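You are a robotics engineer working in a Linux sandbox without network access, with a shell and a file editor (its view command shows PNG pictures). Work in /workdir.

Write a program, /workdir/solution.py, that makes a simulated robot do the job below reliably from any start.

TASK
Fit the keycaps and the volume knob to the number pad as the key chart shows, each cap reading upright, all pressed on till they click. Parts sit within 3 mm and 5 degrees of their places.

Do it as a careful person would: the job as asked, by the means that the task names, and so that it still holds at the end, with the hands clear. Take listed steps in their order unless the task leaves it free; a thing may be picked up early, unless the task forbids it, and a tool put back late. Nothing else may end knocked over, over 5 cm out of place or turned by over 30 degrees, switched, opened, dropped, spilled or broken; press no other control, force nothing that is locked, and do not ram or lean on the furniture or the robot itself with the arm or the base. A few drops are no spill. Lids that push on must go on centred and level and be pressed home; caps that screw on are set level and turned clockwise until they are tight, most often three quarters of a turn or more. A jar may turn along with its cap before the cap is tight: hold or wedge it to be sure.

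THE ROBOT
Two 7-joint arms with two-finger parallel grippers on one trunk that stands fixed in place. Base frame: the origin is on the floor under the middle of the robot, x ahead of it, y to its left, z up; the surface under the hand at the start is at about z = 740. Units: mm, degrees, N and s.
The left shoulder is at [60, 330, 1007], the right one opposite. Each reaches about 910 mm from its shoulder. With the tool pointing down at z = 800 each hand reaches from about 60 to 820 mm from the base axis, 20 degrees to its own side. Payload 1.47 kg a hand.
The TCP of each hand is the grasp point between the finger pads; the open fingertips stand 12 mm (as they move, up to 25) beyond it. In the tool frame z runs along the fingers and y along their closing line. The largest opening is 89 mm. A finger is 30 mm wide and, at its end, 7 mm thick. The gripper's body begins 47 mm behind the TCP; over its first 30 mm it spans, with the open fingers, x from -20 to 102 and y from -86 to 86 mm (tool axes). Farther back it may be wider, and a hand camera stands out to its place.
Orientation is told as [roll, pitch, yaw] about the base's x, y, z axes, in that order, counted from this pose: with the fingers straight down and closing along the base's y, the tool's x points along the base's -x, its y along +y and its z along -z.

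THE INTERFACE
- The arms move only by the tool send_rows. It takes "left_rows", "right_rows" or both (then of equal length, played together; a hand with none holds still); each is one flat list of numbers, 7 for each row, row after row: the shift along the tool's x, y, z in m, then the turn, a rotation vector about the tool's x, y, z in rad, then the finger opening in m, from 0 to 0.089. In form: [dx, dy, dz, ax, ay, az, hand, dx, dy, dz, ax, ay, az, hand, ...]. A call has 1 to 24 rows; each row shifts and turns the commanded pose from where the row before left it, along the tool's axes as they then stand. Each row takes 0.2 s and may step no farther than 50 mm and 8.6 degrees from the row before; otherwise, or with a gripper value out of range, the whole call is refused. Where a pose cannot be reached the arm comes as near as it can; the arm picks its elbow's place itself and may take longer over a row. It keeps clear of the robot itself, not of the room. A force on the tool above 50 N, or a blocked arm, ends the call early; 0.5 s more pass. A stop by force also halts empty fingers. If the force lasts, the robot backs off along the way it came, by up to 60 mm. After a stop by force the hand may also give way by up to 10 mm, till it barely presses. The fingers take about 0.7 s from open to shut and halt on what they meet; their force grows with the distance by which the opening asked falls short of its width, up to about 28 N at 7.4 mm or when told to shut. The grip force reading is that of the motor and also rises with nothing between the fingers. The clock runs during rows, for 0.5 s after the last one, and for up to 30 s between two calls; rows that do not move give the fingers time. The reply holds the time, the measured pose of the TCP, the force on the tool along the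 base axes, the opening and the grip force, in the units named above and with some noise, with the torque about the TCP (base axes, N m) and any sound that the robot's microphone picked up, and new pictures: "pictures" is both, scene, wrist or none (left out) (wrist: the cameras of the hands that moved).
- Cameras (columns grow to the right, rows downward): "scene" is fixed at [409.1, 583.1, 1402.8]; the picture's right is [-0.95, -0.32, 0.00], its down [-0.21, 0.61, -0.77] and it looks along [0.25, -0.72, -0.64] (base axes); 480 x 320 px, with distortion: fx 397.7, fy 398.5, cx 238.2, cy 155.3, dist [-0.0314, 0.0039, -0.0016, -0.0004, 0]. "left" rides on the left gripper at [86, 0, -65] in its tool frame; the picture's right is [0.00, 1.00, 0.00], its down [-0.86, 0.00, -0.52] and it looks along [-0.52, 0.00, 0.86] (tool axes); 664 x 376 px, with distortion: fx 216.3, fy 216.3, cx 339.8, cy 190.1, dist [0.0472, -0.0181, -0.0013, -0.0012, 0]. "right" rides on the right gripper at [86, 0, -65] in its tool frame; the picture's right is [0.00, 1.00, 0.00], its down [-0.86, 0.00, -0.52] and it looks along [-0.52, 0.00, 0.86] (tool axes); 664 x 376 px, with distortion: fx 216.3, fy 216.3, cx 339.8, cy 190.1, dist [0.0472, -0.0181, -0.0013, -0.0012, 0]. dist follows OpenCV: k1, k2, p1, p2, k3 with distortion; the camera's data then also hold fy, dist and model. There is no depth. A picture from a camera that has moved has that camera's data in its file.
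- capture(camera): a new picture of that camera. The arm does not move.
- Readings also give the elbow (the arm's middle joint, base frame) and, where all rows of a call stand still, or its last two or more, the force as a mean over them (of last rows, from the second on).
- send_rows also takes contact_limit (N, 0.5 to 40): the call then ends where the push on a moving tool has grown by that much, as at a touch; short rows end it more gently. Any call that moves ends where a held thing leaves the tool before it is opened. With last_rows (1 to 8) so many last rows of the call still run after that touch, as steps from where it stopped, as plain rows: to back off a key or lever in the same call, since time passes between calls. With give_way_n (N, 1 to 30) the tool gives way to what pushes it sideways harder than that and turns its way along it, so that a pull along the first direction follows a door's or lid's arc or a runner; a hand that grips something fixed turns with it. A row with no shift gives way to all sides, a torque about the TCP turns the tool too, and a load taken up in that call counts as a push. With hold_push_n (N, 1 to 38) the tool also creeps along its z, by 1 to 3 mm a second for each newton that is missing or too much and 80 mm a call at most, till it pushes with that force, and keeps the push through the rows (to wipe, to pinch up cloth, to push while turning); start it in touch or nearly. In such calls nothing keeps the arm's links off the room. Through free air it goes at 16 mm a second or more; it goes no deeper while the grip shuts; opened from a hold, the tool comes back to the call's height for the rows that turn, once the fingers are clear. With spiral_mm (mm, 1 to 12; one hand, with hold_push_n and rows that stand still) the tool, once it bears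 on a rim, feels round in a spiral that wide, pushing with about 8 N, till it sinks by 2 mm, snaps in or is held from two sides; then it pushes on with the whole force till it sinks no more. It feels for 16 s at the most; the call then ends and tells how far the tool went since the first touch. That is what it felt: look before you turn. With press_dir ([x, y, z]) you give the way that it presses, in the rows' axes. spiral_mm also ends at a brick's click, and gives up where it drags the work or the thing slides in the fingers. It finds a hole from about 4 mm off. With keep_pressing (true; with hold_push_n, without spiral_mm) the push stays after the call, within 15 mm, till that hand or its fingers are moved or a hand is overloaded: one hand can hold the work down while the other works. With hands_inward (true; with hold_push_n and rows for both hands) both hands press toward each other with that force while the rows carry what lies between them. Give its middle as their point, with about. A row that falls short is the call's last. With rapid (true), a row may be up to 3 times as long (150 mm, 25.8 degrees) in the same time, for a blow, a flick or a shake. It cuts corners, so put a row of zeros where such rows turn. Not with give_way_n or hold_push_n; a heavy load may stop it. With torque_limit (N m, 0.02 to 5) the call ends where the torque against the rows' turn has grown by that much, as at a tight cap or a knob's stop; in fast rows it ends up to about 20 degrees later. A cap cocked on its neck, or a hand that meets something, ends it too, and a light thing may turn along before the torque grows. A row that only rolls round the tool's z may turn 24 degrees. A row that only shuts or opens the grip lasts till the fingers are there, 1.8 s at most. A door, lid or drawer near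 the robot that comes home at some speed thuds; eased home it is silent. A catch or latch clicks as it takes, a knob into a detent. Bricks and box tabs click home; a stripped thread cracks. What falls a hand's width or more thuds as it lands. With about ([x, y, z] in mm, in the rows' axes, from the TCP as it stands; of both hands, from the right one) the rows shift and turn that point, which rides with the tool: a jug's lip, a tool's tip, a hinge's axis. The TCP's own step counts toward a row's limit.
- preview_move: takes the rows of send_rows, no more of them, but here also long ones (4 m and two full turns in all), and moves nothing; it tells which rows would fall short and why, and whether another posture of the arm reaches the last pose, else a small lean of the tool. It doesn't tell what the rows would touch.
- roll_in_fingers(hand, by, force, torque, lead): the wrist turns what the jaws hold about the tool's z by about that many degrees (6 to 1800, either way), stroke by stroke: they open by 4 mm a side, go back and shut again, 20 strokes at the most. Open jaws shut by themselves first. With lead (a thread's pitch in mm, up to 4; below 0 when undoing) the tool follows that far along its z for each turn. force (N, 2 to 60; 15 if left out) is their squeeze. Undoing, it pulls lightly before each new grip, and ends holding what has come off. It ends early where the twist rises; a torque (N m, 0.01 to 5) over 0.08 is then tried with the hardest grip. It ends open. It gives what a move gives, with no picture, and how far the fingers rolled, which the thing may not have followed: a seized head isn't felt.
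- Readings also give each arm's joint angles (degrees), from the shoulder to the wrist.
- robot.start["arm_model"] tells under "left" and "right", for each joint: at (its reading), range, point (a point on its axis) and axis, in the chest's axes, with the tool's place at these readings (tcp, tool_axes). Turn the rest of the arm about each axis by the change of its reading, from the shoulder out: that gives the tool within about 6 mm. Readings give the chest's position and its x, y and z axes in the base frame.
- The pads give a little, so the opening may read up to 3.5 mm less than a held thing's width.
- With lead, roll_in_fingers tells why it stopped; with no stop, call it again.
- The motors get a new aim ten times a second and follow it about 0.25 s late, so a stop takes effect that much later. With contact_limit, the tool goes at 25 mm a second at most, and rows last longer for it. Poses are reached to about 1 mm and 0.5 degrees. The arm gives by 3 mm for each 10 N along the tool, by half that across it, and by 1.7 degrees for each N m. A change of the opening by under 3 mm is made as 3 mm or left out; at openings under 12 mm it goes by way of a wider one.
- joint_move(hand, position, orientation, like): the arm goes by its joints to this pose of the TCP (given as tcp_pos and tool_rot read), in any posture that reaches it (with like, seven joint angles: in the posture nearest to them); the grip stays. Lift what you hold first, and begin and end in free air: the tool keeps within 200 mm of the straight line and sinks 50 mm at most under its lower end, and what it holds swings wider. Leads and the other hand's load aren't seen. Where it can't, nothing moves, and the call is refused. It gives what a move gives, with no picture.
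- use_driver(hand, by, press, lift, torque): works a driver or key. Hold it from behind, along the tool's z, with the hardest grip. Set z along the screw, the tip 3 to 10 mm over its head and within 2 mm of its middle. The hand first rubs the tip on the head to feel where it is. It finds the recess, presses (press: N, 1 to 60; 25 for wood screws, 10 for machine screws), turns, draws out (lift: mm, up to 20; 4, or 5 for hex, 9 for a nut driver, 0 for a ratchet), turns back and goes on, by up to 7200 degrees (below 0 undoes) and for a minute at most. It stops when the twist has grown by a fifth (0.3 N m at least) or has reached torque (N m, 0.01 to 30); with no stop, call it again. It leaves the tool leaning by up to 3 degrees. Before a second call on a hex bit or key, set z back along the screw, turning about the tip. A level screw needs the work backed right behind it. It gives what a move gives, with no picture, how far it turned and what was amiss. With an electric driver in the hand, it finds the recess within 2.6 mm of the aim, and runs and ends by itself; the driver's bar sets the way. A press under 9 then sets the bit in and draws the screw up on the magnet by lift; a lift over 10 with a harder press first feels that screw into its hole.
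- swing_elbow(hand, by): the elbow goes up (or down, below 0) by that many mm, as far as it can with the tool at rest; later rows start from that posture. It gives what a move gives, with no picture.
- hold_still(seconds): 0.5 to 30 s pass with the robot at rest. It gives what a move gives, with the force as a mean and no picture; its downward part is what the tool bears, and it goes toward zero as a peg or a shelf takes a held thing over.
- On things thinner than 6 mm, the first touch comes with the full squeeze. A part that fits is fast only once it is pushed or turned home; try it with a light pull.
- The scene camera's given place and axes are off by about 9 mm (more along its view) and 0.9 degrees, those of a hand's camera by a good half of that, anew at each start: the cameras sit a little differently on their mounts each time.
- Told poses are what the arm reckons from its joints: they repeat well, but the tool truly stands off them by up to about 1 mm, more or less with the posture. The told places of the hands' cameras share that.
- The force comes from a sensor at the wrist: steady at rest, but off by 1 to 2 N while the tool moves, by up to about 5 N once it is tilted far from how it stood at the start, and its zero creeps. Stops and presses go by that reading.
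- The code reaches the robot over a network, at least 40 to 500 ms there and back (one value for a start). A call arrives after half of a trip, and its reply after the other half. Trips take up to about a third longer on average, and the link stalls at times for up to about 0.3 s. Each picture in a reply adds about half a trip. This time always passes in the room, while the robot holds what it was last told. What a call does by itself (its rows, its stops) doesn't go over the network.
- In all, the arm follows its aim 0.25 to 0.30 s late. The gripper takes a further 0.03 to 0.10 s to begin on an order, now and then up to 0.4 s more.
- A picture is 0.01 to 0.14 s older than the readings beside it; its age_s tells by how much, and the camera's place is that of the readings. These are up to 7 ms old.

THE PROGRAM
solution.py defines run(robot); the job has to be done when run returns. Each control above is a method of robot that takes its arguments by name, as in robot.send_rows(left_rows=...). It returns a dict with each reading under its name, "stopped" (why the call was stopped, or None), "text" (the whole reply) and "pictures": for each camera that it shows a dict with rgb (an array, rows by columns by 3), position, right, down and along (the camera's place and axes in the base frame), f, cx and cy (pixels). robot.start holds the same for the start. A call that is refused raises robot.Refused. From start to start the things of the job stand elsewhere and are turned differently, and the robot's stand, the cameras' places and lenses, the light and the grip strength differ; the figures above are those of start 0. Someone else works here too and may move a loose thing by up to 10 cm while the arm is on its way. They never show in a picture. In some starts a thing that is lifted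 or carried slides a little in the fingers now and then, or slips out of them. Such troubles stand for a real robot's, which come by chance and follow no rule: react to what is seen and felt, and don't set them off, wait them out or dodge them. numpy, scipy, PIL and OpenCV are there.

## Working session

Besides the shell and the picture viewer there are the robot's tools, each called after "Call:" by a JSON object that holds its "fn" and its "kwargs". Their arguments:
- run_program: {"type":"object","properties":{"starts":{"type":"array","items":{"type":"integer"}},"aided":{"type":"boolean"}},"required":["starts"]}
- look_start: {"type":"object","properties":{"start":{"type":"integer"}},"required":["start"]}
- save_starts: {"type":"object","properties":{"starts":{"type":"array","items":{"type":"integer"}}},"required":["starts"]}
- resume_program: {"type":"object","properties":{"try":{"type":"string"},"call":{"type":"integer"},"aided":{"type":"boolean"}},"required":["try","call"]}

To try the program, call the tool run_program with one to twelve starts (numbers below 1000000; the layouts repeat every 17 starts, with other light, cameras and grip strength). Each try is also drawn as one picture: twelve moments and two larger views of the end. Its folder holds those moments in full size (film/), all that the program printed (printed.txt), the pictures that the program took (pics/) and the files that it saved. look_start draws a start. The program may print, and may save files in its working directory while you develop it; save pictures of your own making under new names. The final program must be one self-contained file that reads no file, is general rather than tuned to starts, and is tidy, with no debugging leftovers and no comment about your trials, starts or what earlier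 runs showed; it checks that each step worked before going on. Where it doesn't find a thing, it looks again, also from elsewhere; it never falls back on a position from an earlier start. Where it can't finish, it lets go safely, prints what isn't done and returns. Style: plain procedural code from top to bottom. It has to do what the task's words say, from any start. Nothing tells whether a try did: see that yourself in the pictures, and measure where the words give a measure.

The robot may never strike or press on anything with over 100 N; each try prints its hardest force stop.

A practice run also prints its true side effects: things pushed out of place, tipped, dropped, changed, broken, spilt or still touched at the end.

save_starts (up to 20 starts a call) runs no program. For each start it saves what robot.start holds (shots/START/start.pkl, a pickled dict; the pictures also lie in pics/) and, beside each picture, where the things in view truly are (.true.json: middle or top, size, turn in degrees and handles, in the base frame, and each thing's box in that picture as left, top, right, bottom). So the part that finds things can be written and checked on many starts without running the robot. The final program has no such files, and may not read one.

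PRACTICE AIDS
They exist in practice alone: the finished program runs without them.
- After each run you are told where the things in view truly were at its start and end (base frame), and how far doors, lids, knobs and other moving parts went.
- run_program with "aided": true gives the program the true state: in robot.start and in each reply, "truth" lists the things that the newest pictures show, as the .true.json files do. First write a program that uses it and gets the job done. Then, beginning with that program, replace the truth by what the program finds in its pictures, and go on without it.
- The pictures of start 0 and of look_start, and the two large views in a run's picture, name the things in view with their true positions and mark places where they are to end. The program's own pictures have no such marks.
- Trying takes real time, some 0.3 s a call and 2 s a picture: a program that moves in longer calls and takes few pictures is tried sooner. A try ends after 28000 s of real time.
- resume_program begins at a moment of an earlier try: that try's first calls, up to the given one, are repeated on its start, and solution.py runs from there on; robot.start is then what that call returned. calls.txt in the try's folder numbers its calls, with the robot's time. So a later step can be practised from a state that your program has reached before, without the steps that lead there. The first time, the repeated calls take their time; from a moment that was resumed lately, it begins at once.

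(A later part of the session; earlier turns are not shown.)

```bash
cd /workdir && ls -la . dev runs v | head -150 && cat dev/motion0.py
```

```text
.:
total 44
drwxr-xr-x  8 agent agent 4096 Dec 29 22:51 .
drwxr-xr-x 22 root  root  4096 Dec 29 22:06 ..
drwxr-xr-x  2 agent agent 4096 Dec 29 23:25 dev
drwxr-xr-x  2 agent agent 4096 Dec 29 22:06 pics
drwxr-xr-x  9 agent agent 4096 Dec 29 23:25 runs
drwxr-xr-x 23 agent agent 4096 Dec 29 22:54 shots
-rw-r--r--  1 agent agent 9784 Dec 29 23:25 solution.py
drwxr-xr-x  3 agent agent 4096 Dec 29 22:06 start0
drwxr-xr-x  2 agent agent 4096 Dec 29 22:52 v

dev:
total 96
drwxr-xr-x 2 agent agent 4096 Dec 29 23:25 .
drwxr-xr-x 8 agent agent 4096 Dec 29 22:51 ..
-rw-r--r-- 1 agent agent 2193 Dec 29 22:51 base0.py
-rw-r--r-- 1 agent agent 2823 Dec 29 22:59 base1.py
-rw-r--r-- 1 agent agent  288 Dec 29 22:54 common.py
-rw-r--r-- 1 agent agent 1102 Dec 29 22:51 ex1.py
-rw-r--r-- 1 agent agent 1231 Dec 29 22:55 ex2.py
-rw-r--r-- 1 agent agent 1511 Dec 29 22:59 ex3.py
-rw-r--r-- 1 agent agent 1385 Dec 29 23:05 ex4.py
-rw-r--r-- 1 agent agent 4926 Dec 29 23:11 ex5.py
-rw-r--r-- 1 agent agent 1381 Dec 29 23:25 ex6.py
-rw-r--r-- 1 agent agent 2429 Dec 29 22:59 fit1.py
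-rw-r--r-- 1 agent agent  858 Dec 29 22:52 mont.py
-rw-r--r-- 1 agent agent 8403 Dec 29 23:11 motion0.py
-rw-r--r-- 1 agent agent  734 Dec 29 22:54 rect.py
-rw-r--r-- 1 agent agent  276 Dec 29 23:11 show.sh
-rw-r--r-- 1 agent agent  715 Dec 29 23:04 snapm.py
-rw-r--r-- 1 agent agent  560 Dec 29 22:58 v1.py
-rw-r--r-- 1 agent agent  815 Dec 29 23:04 v2.py
-rw-r--r-- 1 agent agent  619 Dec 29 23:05 v3.py
-rw-r--r-- 1 agent agent  252 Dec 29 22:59 x10.pkl

runs:
total 36
drwxr-xr-x 9 agent agent 4096 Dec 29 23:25 .
drwxr-xr-x 8 agent agent 4096 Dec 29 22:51 ..
drwxr-xr-x 4 agent agent 4096 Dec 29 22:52 002_start0
drwxr-xr-x 4 agent agent 4096 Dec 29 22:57 004_start10
drwxr-xr-x 4 agent agent 4096 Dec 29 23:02 005_start10
drwxr-xr-x 4 agent agent 4096 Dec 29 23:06 006_start1
drwxr-xr-x 4 agent agent 4096 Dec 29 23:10 007_start1
drwxr-xr-x 4 agent agent 4096 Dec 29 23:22 008_start1
drwxr-xr-x 4 agent agent 4096 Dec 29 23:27 009_start1

v:
total 9844
drwxr-xr-x 2 agent agent    4096 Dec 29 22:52 .
drwxr-xr-x 8 agent agent    4096 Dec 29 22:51 ..
-rw-r--r-- 1 agent agent 2653428 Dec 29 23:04 a.png
-rw-r--r-- 1 agent agent  533651 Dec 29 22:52 b.png
-rw-r--r-- 1 agent agent 2327493 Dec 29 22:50 sc0.png
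-rw-r--r-- 1 agent agent 2365170 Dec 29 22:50 sc1.png
-rw-r--r-- 1 agent agent 2182954 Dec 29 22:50 sc2.png
import numpy as np, cv2, pickle, json
from types import SimpleNamespace
from scipy.spatial.transform import Rotation

HANDS = ("left", "right")
UP = np.array([0.0, 0.0, 1.0])
TOOL_DOWN = np.diag([-1.0, 1.0, -1.0])
TIP = 25.0
CORNER = 15.0
MAX_STRETCH = 636.0
HULL = np.array([[86, 0, -65, 30], [0, 50, -65, 36], [0, -50, -65, 36], [0, 0, 5, 24], [0, 0, -150, 60], [0, 0, -250, 85]], float)

W = SimpleNamespace()

def wrap(a):
    return (a + 180.0) % 360.0 - 180.0

def turn_z(deg):
    return Rotation.from_euler("z", deg, degrees=True).as_matrix()

def tool_axes(yaw, lean=0.0):
    return Rotation.from_euler("ZY", [yaw, -lean], degrees=True).as_matrix() @ TOOL_DOWN

def measured(hand):
    r = W.reading
    return np.array(r[hand + "_tcp_pos"], float), Rotation.from_euler("xyz", r[hand + "_tool_rot"], degrees=True).as_matrix() @ TOOL_DOWN

def stretch(hand, p, R):
    flange = p - 247.0 * R[:, 2]
    back = W.shoulder[hand] - flange
    back -= (back @ R[:, 2]) * R[:, 2]
    return np.linalg.norm(flange + 76.0 * back / np.linalg.norm(back) - W.shoulder[hand])

def bearing(hand, p, R):
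    d = p - 247.0 * R[:, 2] - W.shoulder[hand]
    return np.degrees(np.arctan2(d[1], d[0]))

def chart_gap(p, R):
    c = p + HULL[:, :3] @ R.T
    foot = np.interp(c[:, 1], W.chart_y, W.chart_x)
    return np.min((foot + 0.5 * (c[:, 2] - W.table) - c[:, 0]) * 0.89 - HULL[:, 3])

def reachable(hand, p, yaw, lean):
    R = tool_axes(yaw, lean)
    return stretch(hand, p, R) < MAX_STRETCH and chart_gap(p, R) > 6 and abs(wrap(yaw - bearing(hand, p, R))) > 8

def rows_along(hand, poses, opening):
    p, R = W.aim[hand]
    rows = []
    for q, S in poses:
        turn = Rotation.from_matrix(R.T @ S).as_rotvec()
        n = int(max(1, np.ceil(np.linalg.norm(q - p) / 48), np.ceil(np.degrees(np.linalg.norm(turn)) / 8.4)))
        part = Rotation.from_rotvec(turn / n).as_matrix()
        for _ in range(n):
            rows.append([*(R.T @ (q - p) / n / 1000), *(turn / n), opening / 1000])
            R = R @ part
        p, R = q, S
    return rows

def log(hand, tag):
    r = W.reading
    extra = [l[:200] for l in r['text'].split('\n') if not l.startswith(('time','left_','right_','chest','left joints','right joints','stopped in'))]
    print('  t%.1f'%r['time'], hand[0], tag, r[hand+'_tcp_pos'], r[hand+'_tool_rot'], 'F', r[hand+'_contact_force'], 'w', r[hand+'_grip_width'], 'J', np.round(r[hand+'_joint angles']).astype(int).tolist(), ('STOP '+r['stopped'][:90]) if r['stopped'] else '', extra or '')

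def send(hand, poses, opening=None, tag='', **options):
    if opening is not None:
        W.opening[hand] = opening
    rows = rows_along(hand, poses, W.opening[hand])
    start = W.aim[hand][0]
    for i in range(0, len(rows), 24):
        flat = [float(v) for row in rows[i:i + 24] for v in row]
        W.reading = W.robot.send_rows(**{hand + "_rows": flat}, pictures="none", **options)
        short = "out of reach" in W.reading["text"]
        if W.reading["stopped"] or short:
            log(hand, tag)
            p, R = measured(hand)
            if "contact_limit" in options and not short:
                way = poses[-1][0] - start
                W.aim[hand] = (start + way * ((p - start) @ way) / (way @ way), poses[-1][1])
            else:
                W.aim[hand] = (p, R)
            return False
    W.aim[hand] = poses[-1]
    log(hand, tag)
    return True

def trim(hand):
    p, R = measured(hand)
    q, S = W.aim[hand]
    W.aim[hand] = (q + 0.5 * (p - q), S @ Rotation.from_rotvec(0.4 * Rotation.from_matrix(S.T @ R).as_rotvec()).as_matrix())

def straight(hand, p, step=15.0, opening=None, rest=0, **options):
    q = W.aim[hand][0]
    R = tool_axes(*W.facing[hand])
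    n = max(1, int(np.ceil(np.linalg.norm(p - q) / step)))
    return send(hand, [(q + (p - q) * i / n, R) for i in range(1, n + 1)] + [(p, R)] * rest, opening, **options)

def grip(hand, opening):
    return send(hand, [W.aim[hand]] * 3, opening, tag='grip')

def route(hand, p, turn, lean):
    q = W.aim[hand][0]
    yaw0, lean0 = W.facing[hand]
    n = int(1.4 * max(np.linalg.norm(p - q) / 45, np.hypot(turn, lean - lean0) / 8)) + 2
    poses = []
    for i in range(1, n + 1):
        s = (1 - np.cos(np.pi * i / n)) / 4 + i / n / 2
        R = tool_axes(yaw0 + turn * s, lean0 + (lean - lean0) * s)
        at = q + (p - q) * s
        if i < n:
            at = at - [max(0.0, 6 - chart_gap(at, R)) / 0.89, 0, 0]
            inward = (W.shoulder[hand] - at) * [1, 1, 0]
            at = at + inward / np.linalg.norm(inward) * max(0.0, stretch(hand, at, R) - MAX_STRETCH)
        poses.append((at, R))
    return poses

def in_reach(hand, poses):
    p, R = W.aim[hand]
    rows = []
    for q, S in [poses[i] for i in np.unique(np.linspace(0, len(poses) - 1, 20).round().astype(int))]:
        rows += [*(R.T @ (q - p) / 1000), *Rotation.from_matrix(R.T @ S).as_rotvec(), W.opening[hand] / 1000]
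        p, R = q, S
    text = W.robot.preview_move(**{hand + "_rows": [float(v) for v in rows]})["text"]
    if 'short' in text: print('  preview', text[:200])
    return "short" not in text

def plain_posture(hand, p, yaw, lean):
    sign = 1.0 if hand == "left" else -1.0
    R = tool_axes(yaw, lean)
    way = bearing(hand, p, R)
    d = min(stretch(hand, p, R), 645.0)
    rise = np.degrees(np.arcsin(np.clip((p[2] - 247.0 * R[2, 2] - W.shoulder[hand][2]) / d, -1, 1)))
    shoulder = 80.0 - rise - np.degrees(np.arccos(np.clip((298 ** 2 + d * d - 351 ** 2) / (2 * 298 * d), -1, 1)))
    elbow = 203.0 - np.degrees(np.arccos(np.clip((298 ** 2 + 351 ** 2 - d * d) / (2 * 298 * 351), -1, 1)))
    return [float(v) for v in (-sign * way, shoulder, 0, elbow, 0, 180 - shoulder - elbow, np.clip(wrap(sign * (yaw - way) - 180), -170, 170))]

def glide(hand, p, yaw, lean, opening=None, tag='glide'):
    sign = 1.0 if hand == "left" else -1.0
    swing = bearing(hand, p, tool_axes(yaw, lean)) - bearing(hand, *W.aim[hand])
    joint = W.reading[hand + "_joint angles"][6]
    turns = [wrap(yaw - W.facing[hand][0]) + k for k in (0, -360, 360)]
    turns = [t for t in turns if abs(t) < 370 and abs(joint + sign * (t - swing)) < 215]
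    turns.sort(key=lambda t: abs(t) + 20 * max(0, abs(joint + sign * (t - swing)) - 175))
    for t in turns:
        poses = route(hand, p, t, lean)
        if in_reach(hand, poses):
            done = send(hand, poses + poses[-1:] * 2, opening, tag=tag)
            W.facing[hand] = (yaw, lean)
            if done:
                trim(hand)
            return done
    return False

def straighten(hand, p, yaw):
    here = W.aim[hand][0]
    high = np.array([min(here[0], 620.0), here[1], max(here[2], W.table + 160)])
    glide(hand, high, *W.facing[hand], tag='rise')
    way = bearing(hand, p, tool_axes(yaw))
    at = W.shoulder[hand] + turn_z(way) @ [540, 0, 0]
    at[2] = W.table + 170
    yaw = way + np.clip((yaw - way) % 360, 30, 330)
    like = plain_posture(hand, at, yaw, 0)
    W.reading = W.robot.joint_move(hand=hand, position=at.tolist(), orientation=[0.0, 0.0, float(wrap(yaw))], like=like)
    log(hand, 'straighten %s' % np.round(like))
    W.aim[hand], W.facing[hand] = measured(hand), (yaw, 0.0)

def travel(hand, p, yaw, lean=0.0, opening=None, tag='travel'):
    joints = W.reading[hand + "_joint angles"]
    twisted = abs(joints[2]) > 65 and stretch(hand, p, tool_axes(yaw, lean)) > 450
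    if not twisted and glide(hand, p, yaw, lean, opening, tag):
        return True
    straighten(hand, p, yaw)
    if not glide(hand, p, yaw, lean, opening, tag):
        raise RuntimeError('no route %s %s %s' % (p, yaw, lean))

def begin(robot):
    W.robot, W.reading = robot, robot.start
    chest = np.array(robot.start["chest position"])
    W.shoulder = {h: chest + robot.start["arm_model"][h]["point"][0] for h in HANDS}
    W.aim = {h: measured(h) for h in HANDS}
    W.facing = {h: (robot.start[h + "_tool_rot"][2], 0.0) for h in HANDS}
    W.opening = {h: 89.0 for h in HANDS}
    W.table = 740.0
    W.chart_y, W.chart_x = np.array([-1000.0, 1000.0]), np.array([700.0, 700.0])
    W.n = 0

def snap(h, tag=''):
    r = W.robot.capture(camera=h)
    pickle.dump({'pic': r['pictures'][h], 'hand': h, 'last': {k:v for k,v in W.reading.items() if k!='pictures'}, 'truth': r.get('truth')}, open('snap_%03d_%s.pkl'%(W.n,tag),'wb'))
    W.n += 1
    for t in r.get('truth') or []: W.T[t['name'].split()[0]] = t
    return r
```

```bash
cd /workdir && cat dev/ex5.py; echo ------; cat dev/ex6.py; echo -----; cat dev/common.py dev/rect.py dev/show.sh dev/snapm.py dev/mont.py
```

```text
KEYS = dict(seven=(-33,18),eight=(-11,18),nine=(11,18),minus=(33,18),four=(-33,-4),five=(-11,-4),six=(11,-4),plus=(33,-4),one=(-33,-26),two=(-11,-26),three=(11,-26),enter=(33,-37),zero=(-22,-48),point=(11,-48),volume=(33,48))
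DEPTH = 4.0
def hold_pose(top, yaw, lean, depth, off=6.0):
    R = tool_axes(yaw, lean); s = np.sign(lean)
    return top + s * off * tool_axes(yaw)[:, 0] - depth * UP - R @ [s * CORNER, 0, TIP]
def site(n):
    p = W.T['number']; return np.r_[p['centre'][:2], 0] + turn_z(p['yaw']) @ [*KEYS[n], 0] + UP * (770.7 if n!='volume' else 773)
def top(n):
    t = W.T[n]; return np.r_[t['centre'][:2], t['foot_top_z'][1]]
def ok(h, tp, yaw, lean):
    p = hold_pose(tp, yaw, lean, DEPTH)
    return reachable(h, p, yaw, lean) and reachable(h, p + UP * (796 - tp[2]), yaw, lean)
LEANS = (0, -12, 12, -18, 18, -24, -30)
def use(h):
    o = 'left' if h == 'right' else 'right'
    if W.busy == o: park(o)
    W.busy = h
def park(h):
    s = 1 if h == 'left' else -1
    straight(h, W.aim[h][0] + UP * max(0, 850 - W.aim[h][0][2]), 30)
    travel(h, np.array([560, s * 500, 930.]), s * 50, 0, tag='park')
def pick(h, n, yaw, lean):
    use(h)
    tp = top(n)
    travel(h, hold_pose(tp, yaw, lean, DEPTH) + UP * 44, yaw, lean, 28); snap(h, 'pre_' + n)
    tp = top(n); p = hold_pose(tp, yaw, lean, DEPTH)
    straight(h, p, 12, rest=1); grip(h, 0)
    W.held = W.aim[h][0][2] - measured(h)[0][2]
    straight(h, p + UP * 44, 12)
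def run(robot):
    begin(robot); W.T = {t['name'].split()[0]: t for t in robot.start['truth']}; W.busy = None
    W.chart_x[:] = CHART
    for h in HANDS: park(h)
    for h in HANDS:
        s = 1 if h == 'left' else -1
        use(h)
        for x in (470, 680):
            travel(h, np.array([x, s * 170, 910.]), s * 10); snap(h, 'survey')
    if CORNERS:
        h = 'left'; use(h)
        for lean in (0, 12, 20, -12, -20, -30):
            travel(h, np.array([420, 330, 790.]), 90, lean, 16)
            straight(h, np.array([420, 330, 775.]))
            straight(h, np.array([420, 330, 755.]), 1.0, contact_limit=3, tag='corner %d' % lean)
            straight(h, np.array([420, 330, 815.]))
    for n in ORDER:
        for h in sorted(HANDS, key=lambda h: np.linalg.norm(W.shoulder[h] - top(n)))[:1]:
            use(h)
            vs = [(top(n) + turn_z(y) @ [80, 0, 0]) * [1, 1, 0] + UP * 795 for y in range(0, 360, 30)]
            vs = [(v, y) for v, y in zip(vs, range(0, 360, 30)) if reachable(h, v, y, 0)]
            vs.sort(key=lambda a: abs(wrap(a[1] - W.facing[h][0])))
            if vs and VIEWS:
                straight(h, W.aim[h][0] + UP * max(0, 815 - W.aim[h][0][2]), 30)
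                travel(h, vs[0][0] + UP * 10, vs[0][1], 0, 89); snap(h, 'view_' + n)
        for attempt in range(2):
            opts = [(abs(l) + (3 if l > 0 else 0) + (h != W.busy), h, k, l) for h in HANDS for k in range(0, 360, 90) for l in LEANS
                    if ok(h, site(n), W.T['number']['yaw'] + k, l)]
            direct = sorted(o for o in opts if ok(o[1], top(n), W.T[n]['yaw'] + o[2], o[3]))
            if direct: break
            _, h, k, l = min((abs(l), h, k, l) for h in HANDS for k in range(0, 360, 90) for l in LEANS if ok(h, top(n), W.T[n]['yaw'] + k, l))
            print('FERRY', n, h, k, l)
            pick(h, n, W.T[n]['yaw'] + k, l)
            spot = np.r_[SPOT, top(n)[2]]
            yaw = 60 if h == 'left' else -60
            travel(h, hold_pose(spot, yaw, l, DEPTH) + UP * 44, yaw, l)
            straight(h, hold_pose(spot, yaw, l, DEPTH) + UP * 4); straight(h, hold_pose(spot, yaw, l, DEPTH) - UP * 3, 1, contact_limit=3)
            grip(h, 28); straight(h, W.aim[h][0] + UP * 44); snap(h, 'ferried_' + n)
        _, h, k, l = direct[0]
        print('PLACE', n, h, k, l)
        pick(h, n, W.T[n]['yaw'] + k, l)
        yaw = W.T['number']['yaw'] + k
        p = hold_pose(site(n), yaw, l, DEPTH)
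        travel(h, p + UP * 26, yaw, l); snap(h, 'hover_' + n); print('   ', W.T[n])
        p = hold_pose(site(n), yaw, l, DEPTH)
        straight(h, p + UP * 11, 8, rest=1)
        straight(h, p - UP * 2, 1.0, contact_limit=3, tag='insert')
        print('   above home', measured(h)[0][2] - p[2])
        grip(h, W.reading[h + '_grip_width'] + 6)
        straight(h, p + UP * 22, 8); snap(h, 'released_' + n); print('   ', W.T[n])
        p = hold_pose(site(n), yaw, l, 0, 0)
        straight(h, p + UP * 16, opening=0, rest=3)
        straight(h, p + UP * 8, 8)
        for f in (14, 24, 36):
            straight(h, p - UP * 19, 1.2, contact_limit=f, tag='press')
            print('   above home', measured(h)[0][2] - p[2])
            if 'snap' in W.reading['text']: break
        straight(h, p + UP * 30, 12); snap(h, 'done_' + n); print('   ', W.T[n], W.T['number'])
    park(h)
CHART=812; CORNERS=False; VIEWS=True; SPOT=(440,60)
ORDER='four six eight two five seven nine one three point zero enter plus minus volume'.split()
------

def run(robot):
    begin(robot); W.chart_x[:] = 812
    h='left'
    travel('right', np.array([560, -500, 930.]), -50)
    for p,yaw,lean in [((420,330),90,0),((600,330),90,0),((750,350),90,0),((790,370),183,-14)]:
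        z=765+(3 if lean else 0)
        travel(h, np.array([*p, z+35.]), yaw, lean, 0)
        straight(h, np.array([*p, z+3.]), 12)
        straight(h, np.array([*p, z-5.]), 1.0, contact_limit=2, tag='touch')
        a=W.aim[h][0].copy(); r=(a-W.shoulder[h])*[1,1,0]; print('DIST',np.linalg.norm(r)); r/=np.linalg.norm(r); t=np.cross(UP,r)
        m0=measured(h)[0]
        for dz,dr,dt in [(4,0,0),(8,0,0),(12,0,0),(12,-1,0),(12,-2,0),(12,-3,0),(12,-4,0),(16,-5,0),(20,-6,0),(20,-6,2),(20,-6,0),(10,-3,0),(0,0,0)]:
            straight(h, a-dz*UP+dr*r+dt*t, 2, rest=2)
            F=np.array(W.reading[h+'_contact_force']); m=measured(h)[0]-m0
            print('K',dz,dr,dt,'Fr %.1f Ft %.1f Fz %.1f'%(F@r,F@t,F[2]),'moved r %.1f t %.1f z %.1f'%(m@r,m@t,m[2]))
        straight(h, a+35*UP)
    p=(750,350)
    travel(h, np.array([*p, 800.]), 90, 0, 0)
    for opts in [dict(hold_push_n=20), dict(hold_push_n=20,give_way_n=2)]:
        straight(h, np.array([*p, 767.]), 12)
        send(h,[W.aim[h]]*6,tag='HOLD %s'%opts,**opts); print(W.reading['text'][-400:])
        W.aim[h]=measured(h)
        straight(h, np.array([*p, 800.]), 12,rest=2); trim(h); trim(h)
-----
import json,pickle,numpy as np
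def truth(i):
    T={}
    for c in ['scene','left','right']:
        for t in json.load(open(f'/workdir/shots/{i}/pics/000_{c}.true.json'))['things']: T[t['name']]=t
    return T
def start(i): return pickle.load(open(f'/workdir/shots/{i}/start.pkl','rb'))
import numpy as np, cv2, pickle
def proj(pic,P):
    P=np.asarray(P,float)-pic['position']
    z=P@pic['along'];x=P@pic['right']/z;y=P@pic['down']/z
    k1,k2,p1,p2,k3=pic['dist'];r2=x*x+y*y;g=1+r2*(k1+r2*(k2+r2*k3))
    return np.stack([pic['f']*(x*g+2*p1*x*y+p2*(r2+2*x*x))+pic['cx'],pic['fy']*(y*g+p1*(r2+2*y*y)+2*p2*x*y)+pic['cy']],-1)
def rect(pic,c,yaw,z,half,s):
    a=np.radians(yaw);ex=np.array([np.cos(a),np.sin(a),0]);ey=np.array([-np.sin(a),np.cos(a),0])
    u=np.arange(-half[0],half[0]+1e-6,1/s);v=np.arange(-half[1],half[1]+1e-6,1/s)
    U,V=np.meshgrid(u,v);P=np.array([c[0],c[1],z])+U[...,None]*ex-V[...,None]*ey
    m=proj(pic,P).astype(np.float32)
    return cv2.remap(pic['rgb'],m[...,0],m[...,1],cv2.INTER_CUBIC)
cat $1/printed.txt | grep -E "corner|PLACE|FERRY|above|name|heard|preview|ROUTE|reach|Error|straighten|leav|slip" | sed -E "s/'size': [^]]*], //g; s/stopped in row.*was asked; the c?//; s/\{'name': 'number pad', 'centre'/PAD/; s/'(name|centre|foot_top_z)': //g" | cut -c1-170
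import sys,cv2,numpy as np,pickle
out,cols,sc=sys.argv[1],int(sys.argv[2]),float(sys.argv[3]); fs=sys.argv[4:]
crop=None; gam=0.7
while '=' in fs[0]:
    k,v=fs.pop(0).split('=')
    if k=='crop': crop=list(map(int,v.split(',')))
    if k=='gam': gam=float(v)
ims=[]
for f in fs:
    im=pickle.load(open(f,'rb'))['pic']['rgb'][...,::-1]
    if crop: im=im[crop[1]:crop[3],crop[0]:crop[2]]
    im=(255*(im/255.)**gam).astype(np.uint8)
    im=cv2.resize(im,None,fx=sc,fy=sc,interpolation=cv2.INTER_CUBIC)
    cv2.putText(im,f.split('/')[-1],(3,12),0,0.4,(0,255,255),1)
    ims.append(im)
while len(ims)%cols: ims.append(ims[0]*0)
cv2.imwrite(out,np.vstack([np.hstack(ims[i:i+cols]) for i in range(0,len(ims),cols)]))
import sys,cv2,numpy as np
# mont.py out cols scale [crop=x0,y0,x1,y1] files...
out,cols,sc=sys.argv[1],int(sys.argv[2]),float(sys.argv[3]); fs=sys.argv[4:]
crop=None; gam=1.0
while '=' in fs[0]:
    k,v=fs.pop(0).split('=')
    if k=='crop': crop=list(map(int,v.split(',')))
    if k=='gam': gam=float(v)
ims=[]
for f in fs:
    im=cv2.imread(f)
    if crop: im=im[crop[1]:crop[3],crop[0]:crop[2]]
    im=(255*(im/255.)**gam).astype(np.uint8)
    im=cv2.resize(im,None,fx=sc,fy=sc,interpolation=cv2.INTER_CUBIC)
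    cv2.putText(im,f.split('/')[-1],(3,12),0,0.4,(0,255,255),1)
    ims.append(im)
H=max(i.shape[0] for i in ims);W=max(i.shape[1] for i in ims)
ims=[np.pad(i,((0,H-i.shape[0]),(0,W-i.shape[1]),(0,0))) for i in ims]
while len(ims)%cols: ims.append(ims[0]*0)
cv2.imwrite(out,np.vstack([np.hstack(ims[i:i+cols]) for i in range(0,len(ims),cols)]))
```

```bash
cd /workdir && ls runs/008_start1 | head -150; cat dev/fit1.py; cat shots/1/pics/000_left.true.json | head -c 3000
```

```text
calls.txt
film
film.png
pics
printed.txt
snap_000_survey.pkl
snap_001_survey.pkl
snap_002_survey.pkl
snap_003_survey.pkl
snap_004_view_four.pkl
snap_005_pre_four.pkl
snap_006_hover_four.pkl
snap_007_released_four.pkl
snap_008_done_four.pkl
snap_009_view_six.pkl
snap_010_pre_six.pkl
snap_011_ferried_six.pkl
snap_012_pre_six.pkl
snap_013_hover_six.pkl
snap_014_released_six.pkl
snap_015_done_six.pkl
snap_016_view_eight.pkl
snap_017_pre_eight.pkl
snap_018_hover_eight.pkl
snap_019_released_eight.pkl
snap_020_done_eight.pkl
snap_021_view_two.pkl
snap_022_pre_two.pkl
snap_023_hover_two.pkl
snap_024_released_two.pkl
snap_025_done_two.pkl
snap_026_view_five.pkl
snap_027_pre_five.pkl
snap_028_hover_five.pkl
snap_029_released_five.pkl
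snap_030_done_five.pkl
snap_031_view_seven.pkl
snap_032_pre_seven.pkl
snap_033_hover_seven.pkl
snap_034_released_seven.pkl
snap_035_done_seven.pkl
snap_036_view_nine.pkl
snap_037_pre_nine.pkl
snap_038_hover_nine.pkl
snap_039_released_nine.pkl
snap_040_done_nine.pkl
snap_041_view_one.pkl
snap_042_pre_one.pkl
snap_043_hover_one.pkl
snap_044_released_one.pkl
snap_045_done_one.pkl
snap_046_view_three.pkl
snap_047_pre_three.pkl
snap_048_hover_three.pkl
snap_049_released_three.pkl
snap_050_done_three.pkl
snap_051_view_point.pkl
snap_052_pre_point.pkl
snap_053_hover_point.pkl
snap_054_released_point.pkl
snap_055_done_point.pkl
snap_056_view_zero.pkl
snap_057_pre_zero.pkl
snap_058_hover_zero.pkl
snap_059_released_zero.pkl
snap_060_done_zero.pkl
snap_061_view_enter.pkl
snap_062_pre_enter.pkl
snap_063_hover_enter.pkl
snap_064_released_enter.pkl
snap_065_done_enter.pkl
snap_066_view_plus.pkl
snap_067_pre_plus.pkl
snap_068_hover_plus.pkl
snap_069_released_plus.pkl
snap_070_done_plus.pkl
snap_071_view_minus.pkl
snap_072_pre_minus.pkl
snap_073_hover_minus.pkl
snap_074_released_minus.pkl
snap_075_done_minus.pkl
snap_076_view_volume.pkl
snap_077_pre_volume.pkl
snap_078_hover_volume.pkl
snap_079_released_volume.pkl
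snap_080_done_volume.pkl
solution.py
import sys; sys.path.insert(0,'/workdir/dev')
from rect import *
import glob
from scipy.spatial.transform import Rotation as Rot
from scipy.optimize import least_squares
from scipy.ndimage import map_coordinates
np.set_printoptions(precision=2,suppress=True,linewidth=200)
fs=sorted(glob.glob('/workdir/runs/004_start10/snap*pad.pkl'))
pics=[pickle.load(open(f,'rb'))['pic'] for f in fs]
def corr(pic,c):
    A=np.array([pic['right'],pic['down'],pic['along']]).T
    U,_,Vt=np.linalg.svd(A);A=U@Vt
    B=A@Rot.from_rotvec(np.radians(c[3:6])).as_matrix()
    return dict(pic,position=pic['position']+A@c[:3],right=B[:,0],down=B[:,1],along=B[:,2])
def W(q,P):
    a=np.radians(q[3]);R=np.array([[np.cos(a),-np.sin(a),0],[np.sin(a),np.cos(a),0],[0,0,1]])
    return np.asarray(P)@R.T+q[:3]
def redness(rgb):
    f=rgb.astype(np.float32); return f[...,0]-(f[...,1]+f[...,2])/2
blobs=[]
for p in pics:
    f=cv2.GaussianBlur(p['rgb'].astype(np.float32),(0,0),.7)
    m=(f[...,0]>1.6*f[...,1]+5)&(f[...,0]>1.6*f[...,2]+5)
    n,l,st,ce=cv2.connectedComponentsWithStats(m.astype(np.uint8))
    blobs.append(ce[1:][st[1:,4]>8])
cells=[(i,j) for j in (0,1) for i in range(4)]+[(0,2),(1,2),(2,2),(2,3)]
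def stems(g): return np.array([[(i-1.5)*g[0],g[1]-j*g[0],g[2]] for i,j in cells])
x=np.r_[np.zeros(6),485,-106,740,94,22,18,24.]
for it,thr in enumerate([25,15,8,4,2,2]):
    obs=[]
    for p,b in zip(pics,blobs):
        u=proj(corr(p,x[:6]),W(x[6:10],stems(x[10:])))
        D=np.linalg.norm(u[:,None]-b[None],axis=2);j=D.argmin(1);ok=(D.min(1)<thr)&(u[:,1]>15)
        obs.append((ok,b[j[ok]]))
    def res(x):
        r=[(proj(corr(p,x[:6]),W(x[6:10],stems(x[10:])))[ok]-b).ravel() for p,(ok,b) in zip(pics,obs)]
        return np.r_[np.concatenate(r),(x[8]-740)*100,(x[11]-18)*100]
    s=least_squares(res,x,loss='soft_l1');x=s.x
    print(x,len(s.fun),s.fun.std())
for p,(ok,b) in zip(pics,obs):
    r=proj(corr(p,x[:6]),W(x[6:10],stems(x[10:])))[ok]-b
    print(ok.sum(),r.mean(0),r.std(0))
pickle.dump(x,open('/workdir/dev/x10.pkl','wb'))
ims=[]
for k,z in [(0,15),(6,15),(12,15),(18,15)]:
    im=rect(corr(pics[k],x[:6]),x[6:8],x[9],740+z,(60,75),5)
    im=(255*(im/255)**.6).astype(np.uint8)
    for xx in range(-60,61,10): im[::4,(xx+60)*5]=(255,255,0)
    for y in range(-70,71,10): im[(y+75)*5,::4]=(255,255,0)
    ims.append(im[...,::-1])
cv2.imwrite('/workdir/v/a.png',np.vstack([np.hstack(ims[:2]),np.hstack(ims[2:])]))
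{"time_s": 0.0, "things": [{"name": "number pad", "centre": [715.0, 48.0, 754.0], "size": [102.0, 132.0, 28.0], "yaw": 42.0, "tilt": 0, "foot_top_z": [740.0, 768.0], "box": [247, 218, 297, 268]}, {"name": "volume knob", "centre": [490.0, -46.0, 747.0], "size": [20.0, 20.0, 15.0], "yaw": -154.0, "tilt": 0, "foot_top_z": [740.0, 755.0], "box": [188, 155, 203, 167]}, {"name": "seven keycap", "centre": [583.0, -28.0, 746.0], "size": [17.0, 17.0, 12.0], "yaw": -144.0, "tilt": 0, "foot_top_z": [740.0, 752.0], "box": [213, 194, 226, 205]}, {"name": "eight keycap", "centre": [728.0, 279.0, 746.0], "size": [17.0, 17.0, 12.0], "yaw": 93.0, "tilt": 0, "foot_top_z": [740.0, 752.0], "box": [353, 244, 359, 251]}, {"name": "nine keycap", "centre": [535.0, 151.0, 746.0], "size": [17.0, 17.0, 12.0], "yaw": -36.0, "tilt": 0, "foot_top_z": [740.0, 752.0], "box": [295, 176, 306, 187]}, {"name": "minus keycap", "centre": [552.0, 28.0, 746.0], "size": [17.0, 17.0, 12.0], "yaw": -127.0, "tilt": 0, "foot_top_z": [740.0, 752.0], "box": [237, 182, 249, 193]}, {"name": "four keycap", "centre": [553.0, 95.0, 746.0], "size": [17.0, 17.0, 12.0], "yaw": -127.0, "tilt": 0, "foot_top_z": [740.0, 752.0], "box": [269, 183, 281, 194]}, {"name": "five keycap", "centre": [617.0, 212.0, 746.0], "size": [17.0, 17.0, 12.0], "yaw": -48.0, "tilt": 0, "foot_top_z": [740.0, 752.0], "box": [325, 207, 335, 219]}, {"name": "six keycap", "centre": [764.0, 171.0, 746.0], "size": [17.0, 17.0, 12.0], "yaw": -161.0, "tilt": 0, "foot_top_z": [740.0, 752.0], "box": [310, 252, 318, 261]}, {"name": "plus keycap", "centre": [715.0, 199.0, 746.0], "size": [17.0, 17.0, 12.0], "yaw": -7.0, "tilt": 0, "foot_top_z": [740.0, 752.0], "box": [321, 239, 329, 248]}, {"name": "one keycap", "centre": [741.0, -149.0, 746.0], "size": [17.0,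 17.0, 12.0], "yaw": 79.0, "tilt": 0, "foot_top_z": [740.0, 752.0], "box": [183, 247, 193, 255]}, {"name": "two keycap", "centre": [580.0, 147.0, 746.0], "size": [17.0, 17.0, 12.0], "yaw": 13.0, "tilt": 0, "foot_top_z": [740.0, 752.0], "box": [295, 194, 305, 204]}, {"name": "three keycap", "centre": [513.0, 38.0, 746.0], "size": [17.0, 17.0, 12.0], "yaw": -168.0, "tilt": 0, "foot_top_z": [740.0, 752.0], "box": [237, 166, 250, 177]}, {"name": "enter keycap", "centre": [665.0, -115.0, 746.0], "size": [17.0, 39.0, 12.0], "yaw": -41.0, "tilt": 0, "foot_top_z": [740.0, 752.0], "box": [181, 221, 202, 236]}, {"name": "zero keycap", "centre": [446.0, 210.0, 746.0], "size": [39.0, 17.0, 12.0], "yaw": 3.0, "tilt": 0, "foot_top_z": [740.0, 752.0], "box": [321, 130, 333, 151]}, {"name": "point keycap", "centre": [569.0, 200.0, 746.0], "size": [17.0, 17.0, 12.0], "yaw": -120.0, "tilt": 0, "foot_top_z": [740.0, 752.0], "box": [318, 190, 329, 200]}]}
```

View /workdir/v/sc0.png

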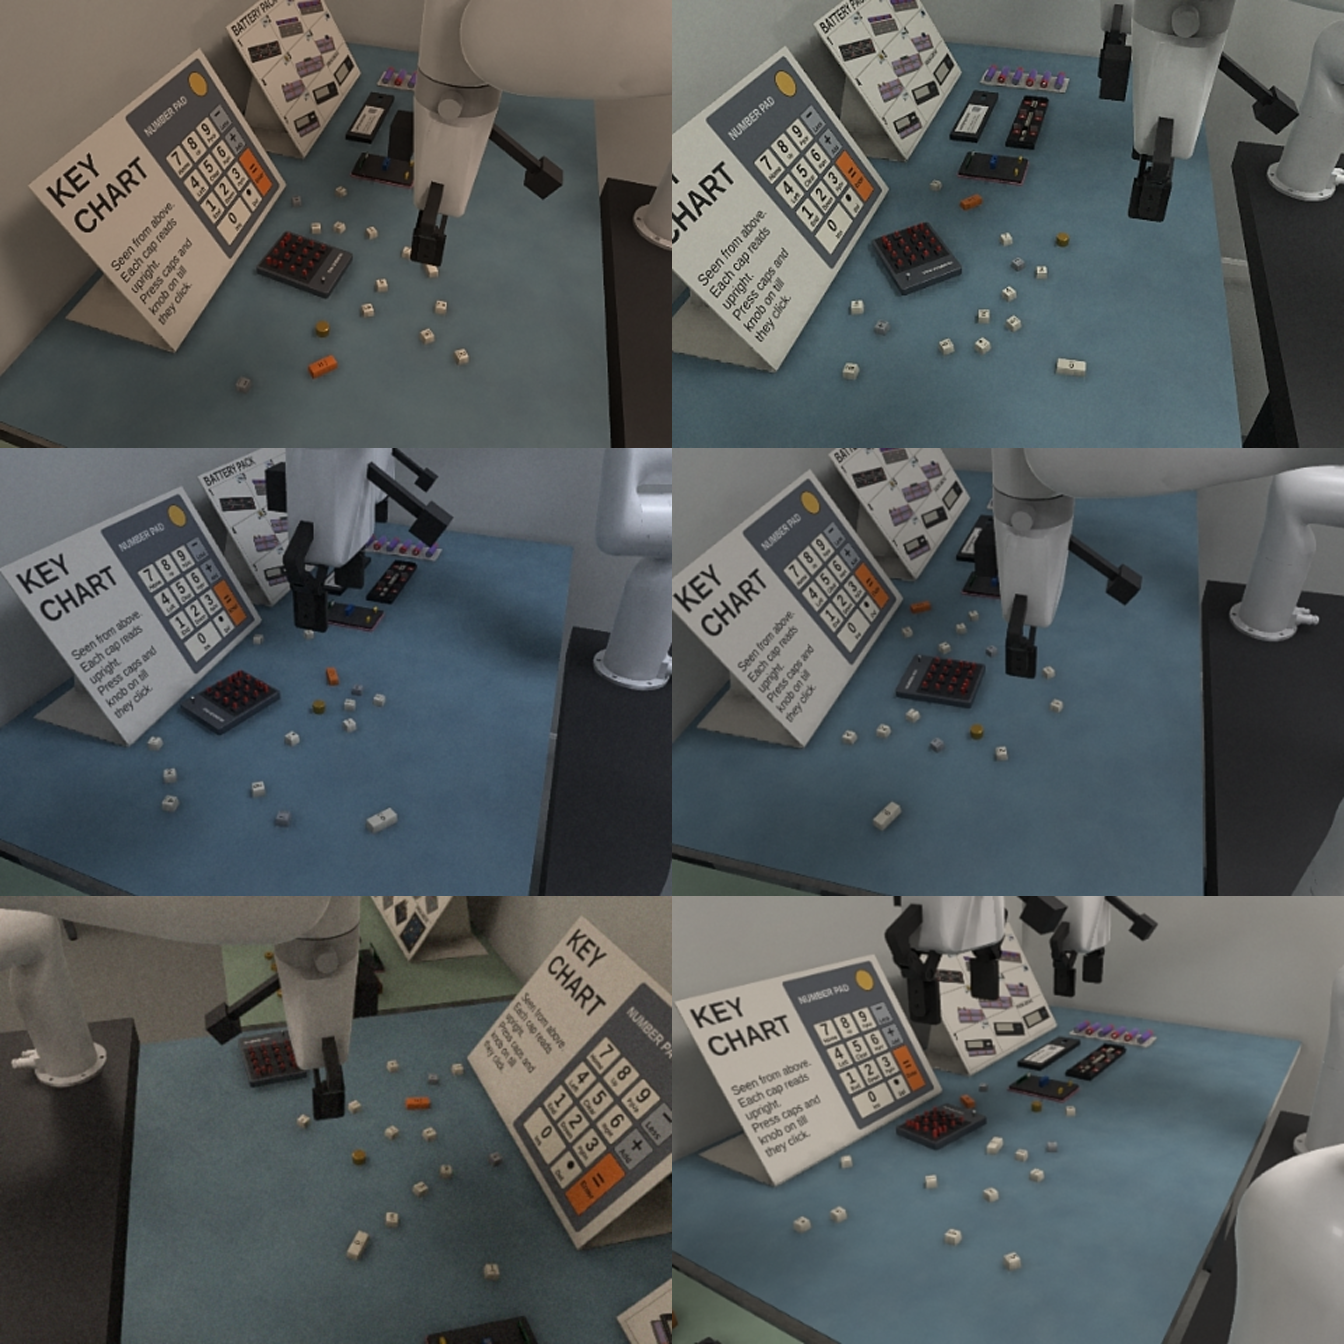

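```bash
cd /workdir && python dev/snapm.py v/a.png 2 1 runs/008_start1/snap_00[0-7]*.pkl; python dev/snapm.py v/b.png 2 1 runs/008_start1/snap_05[6-9]*.pkl runs/008_start1/snap_07[7-9]*.pkl runs/008_start1/snap_080*.pkl
```

```text
(no output)
```

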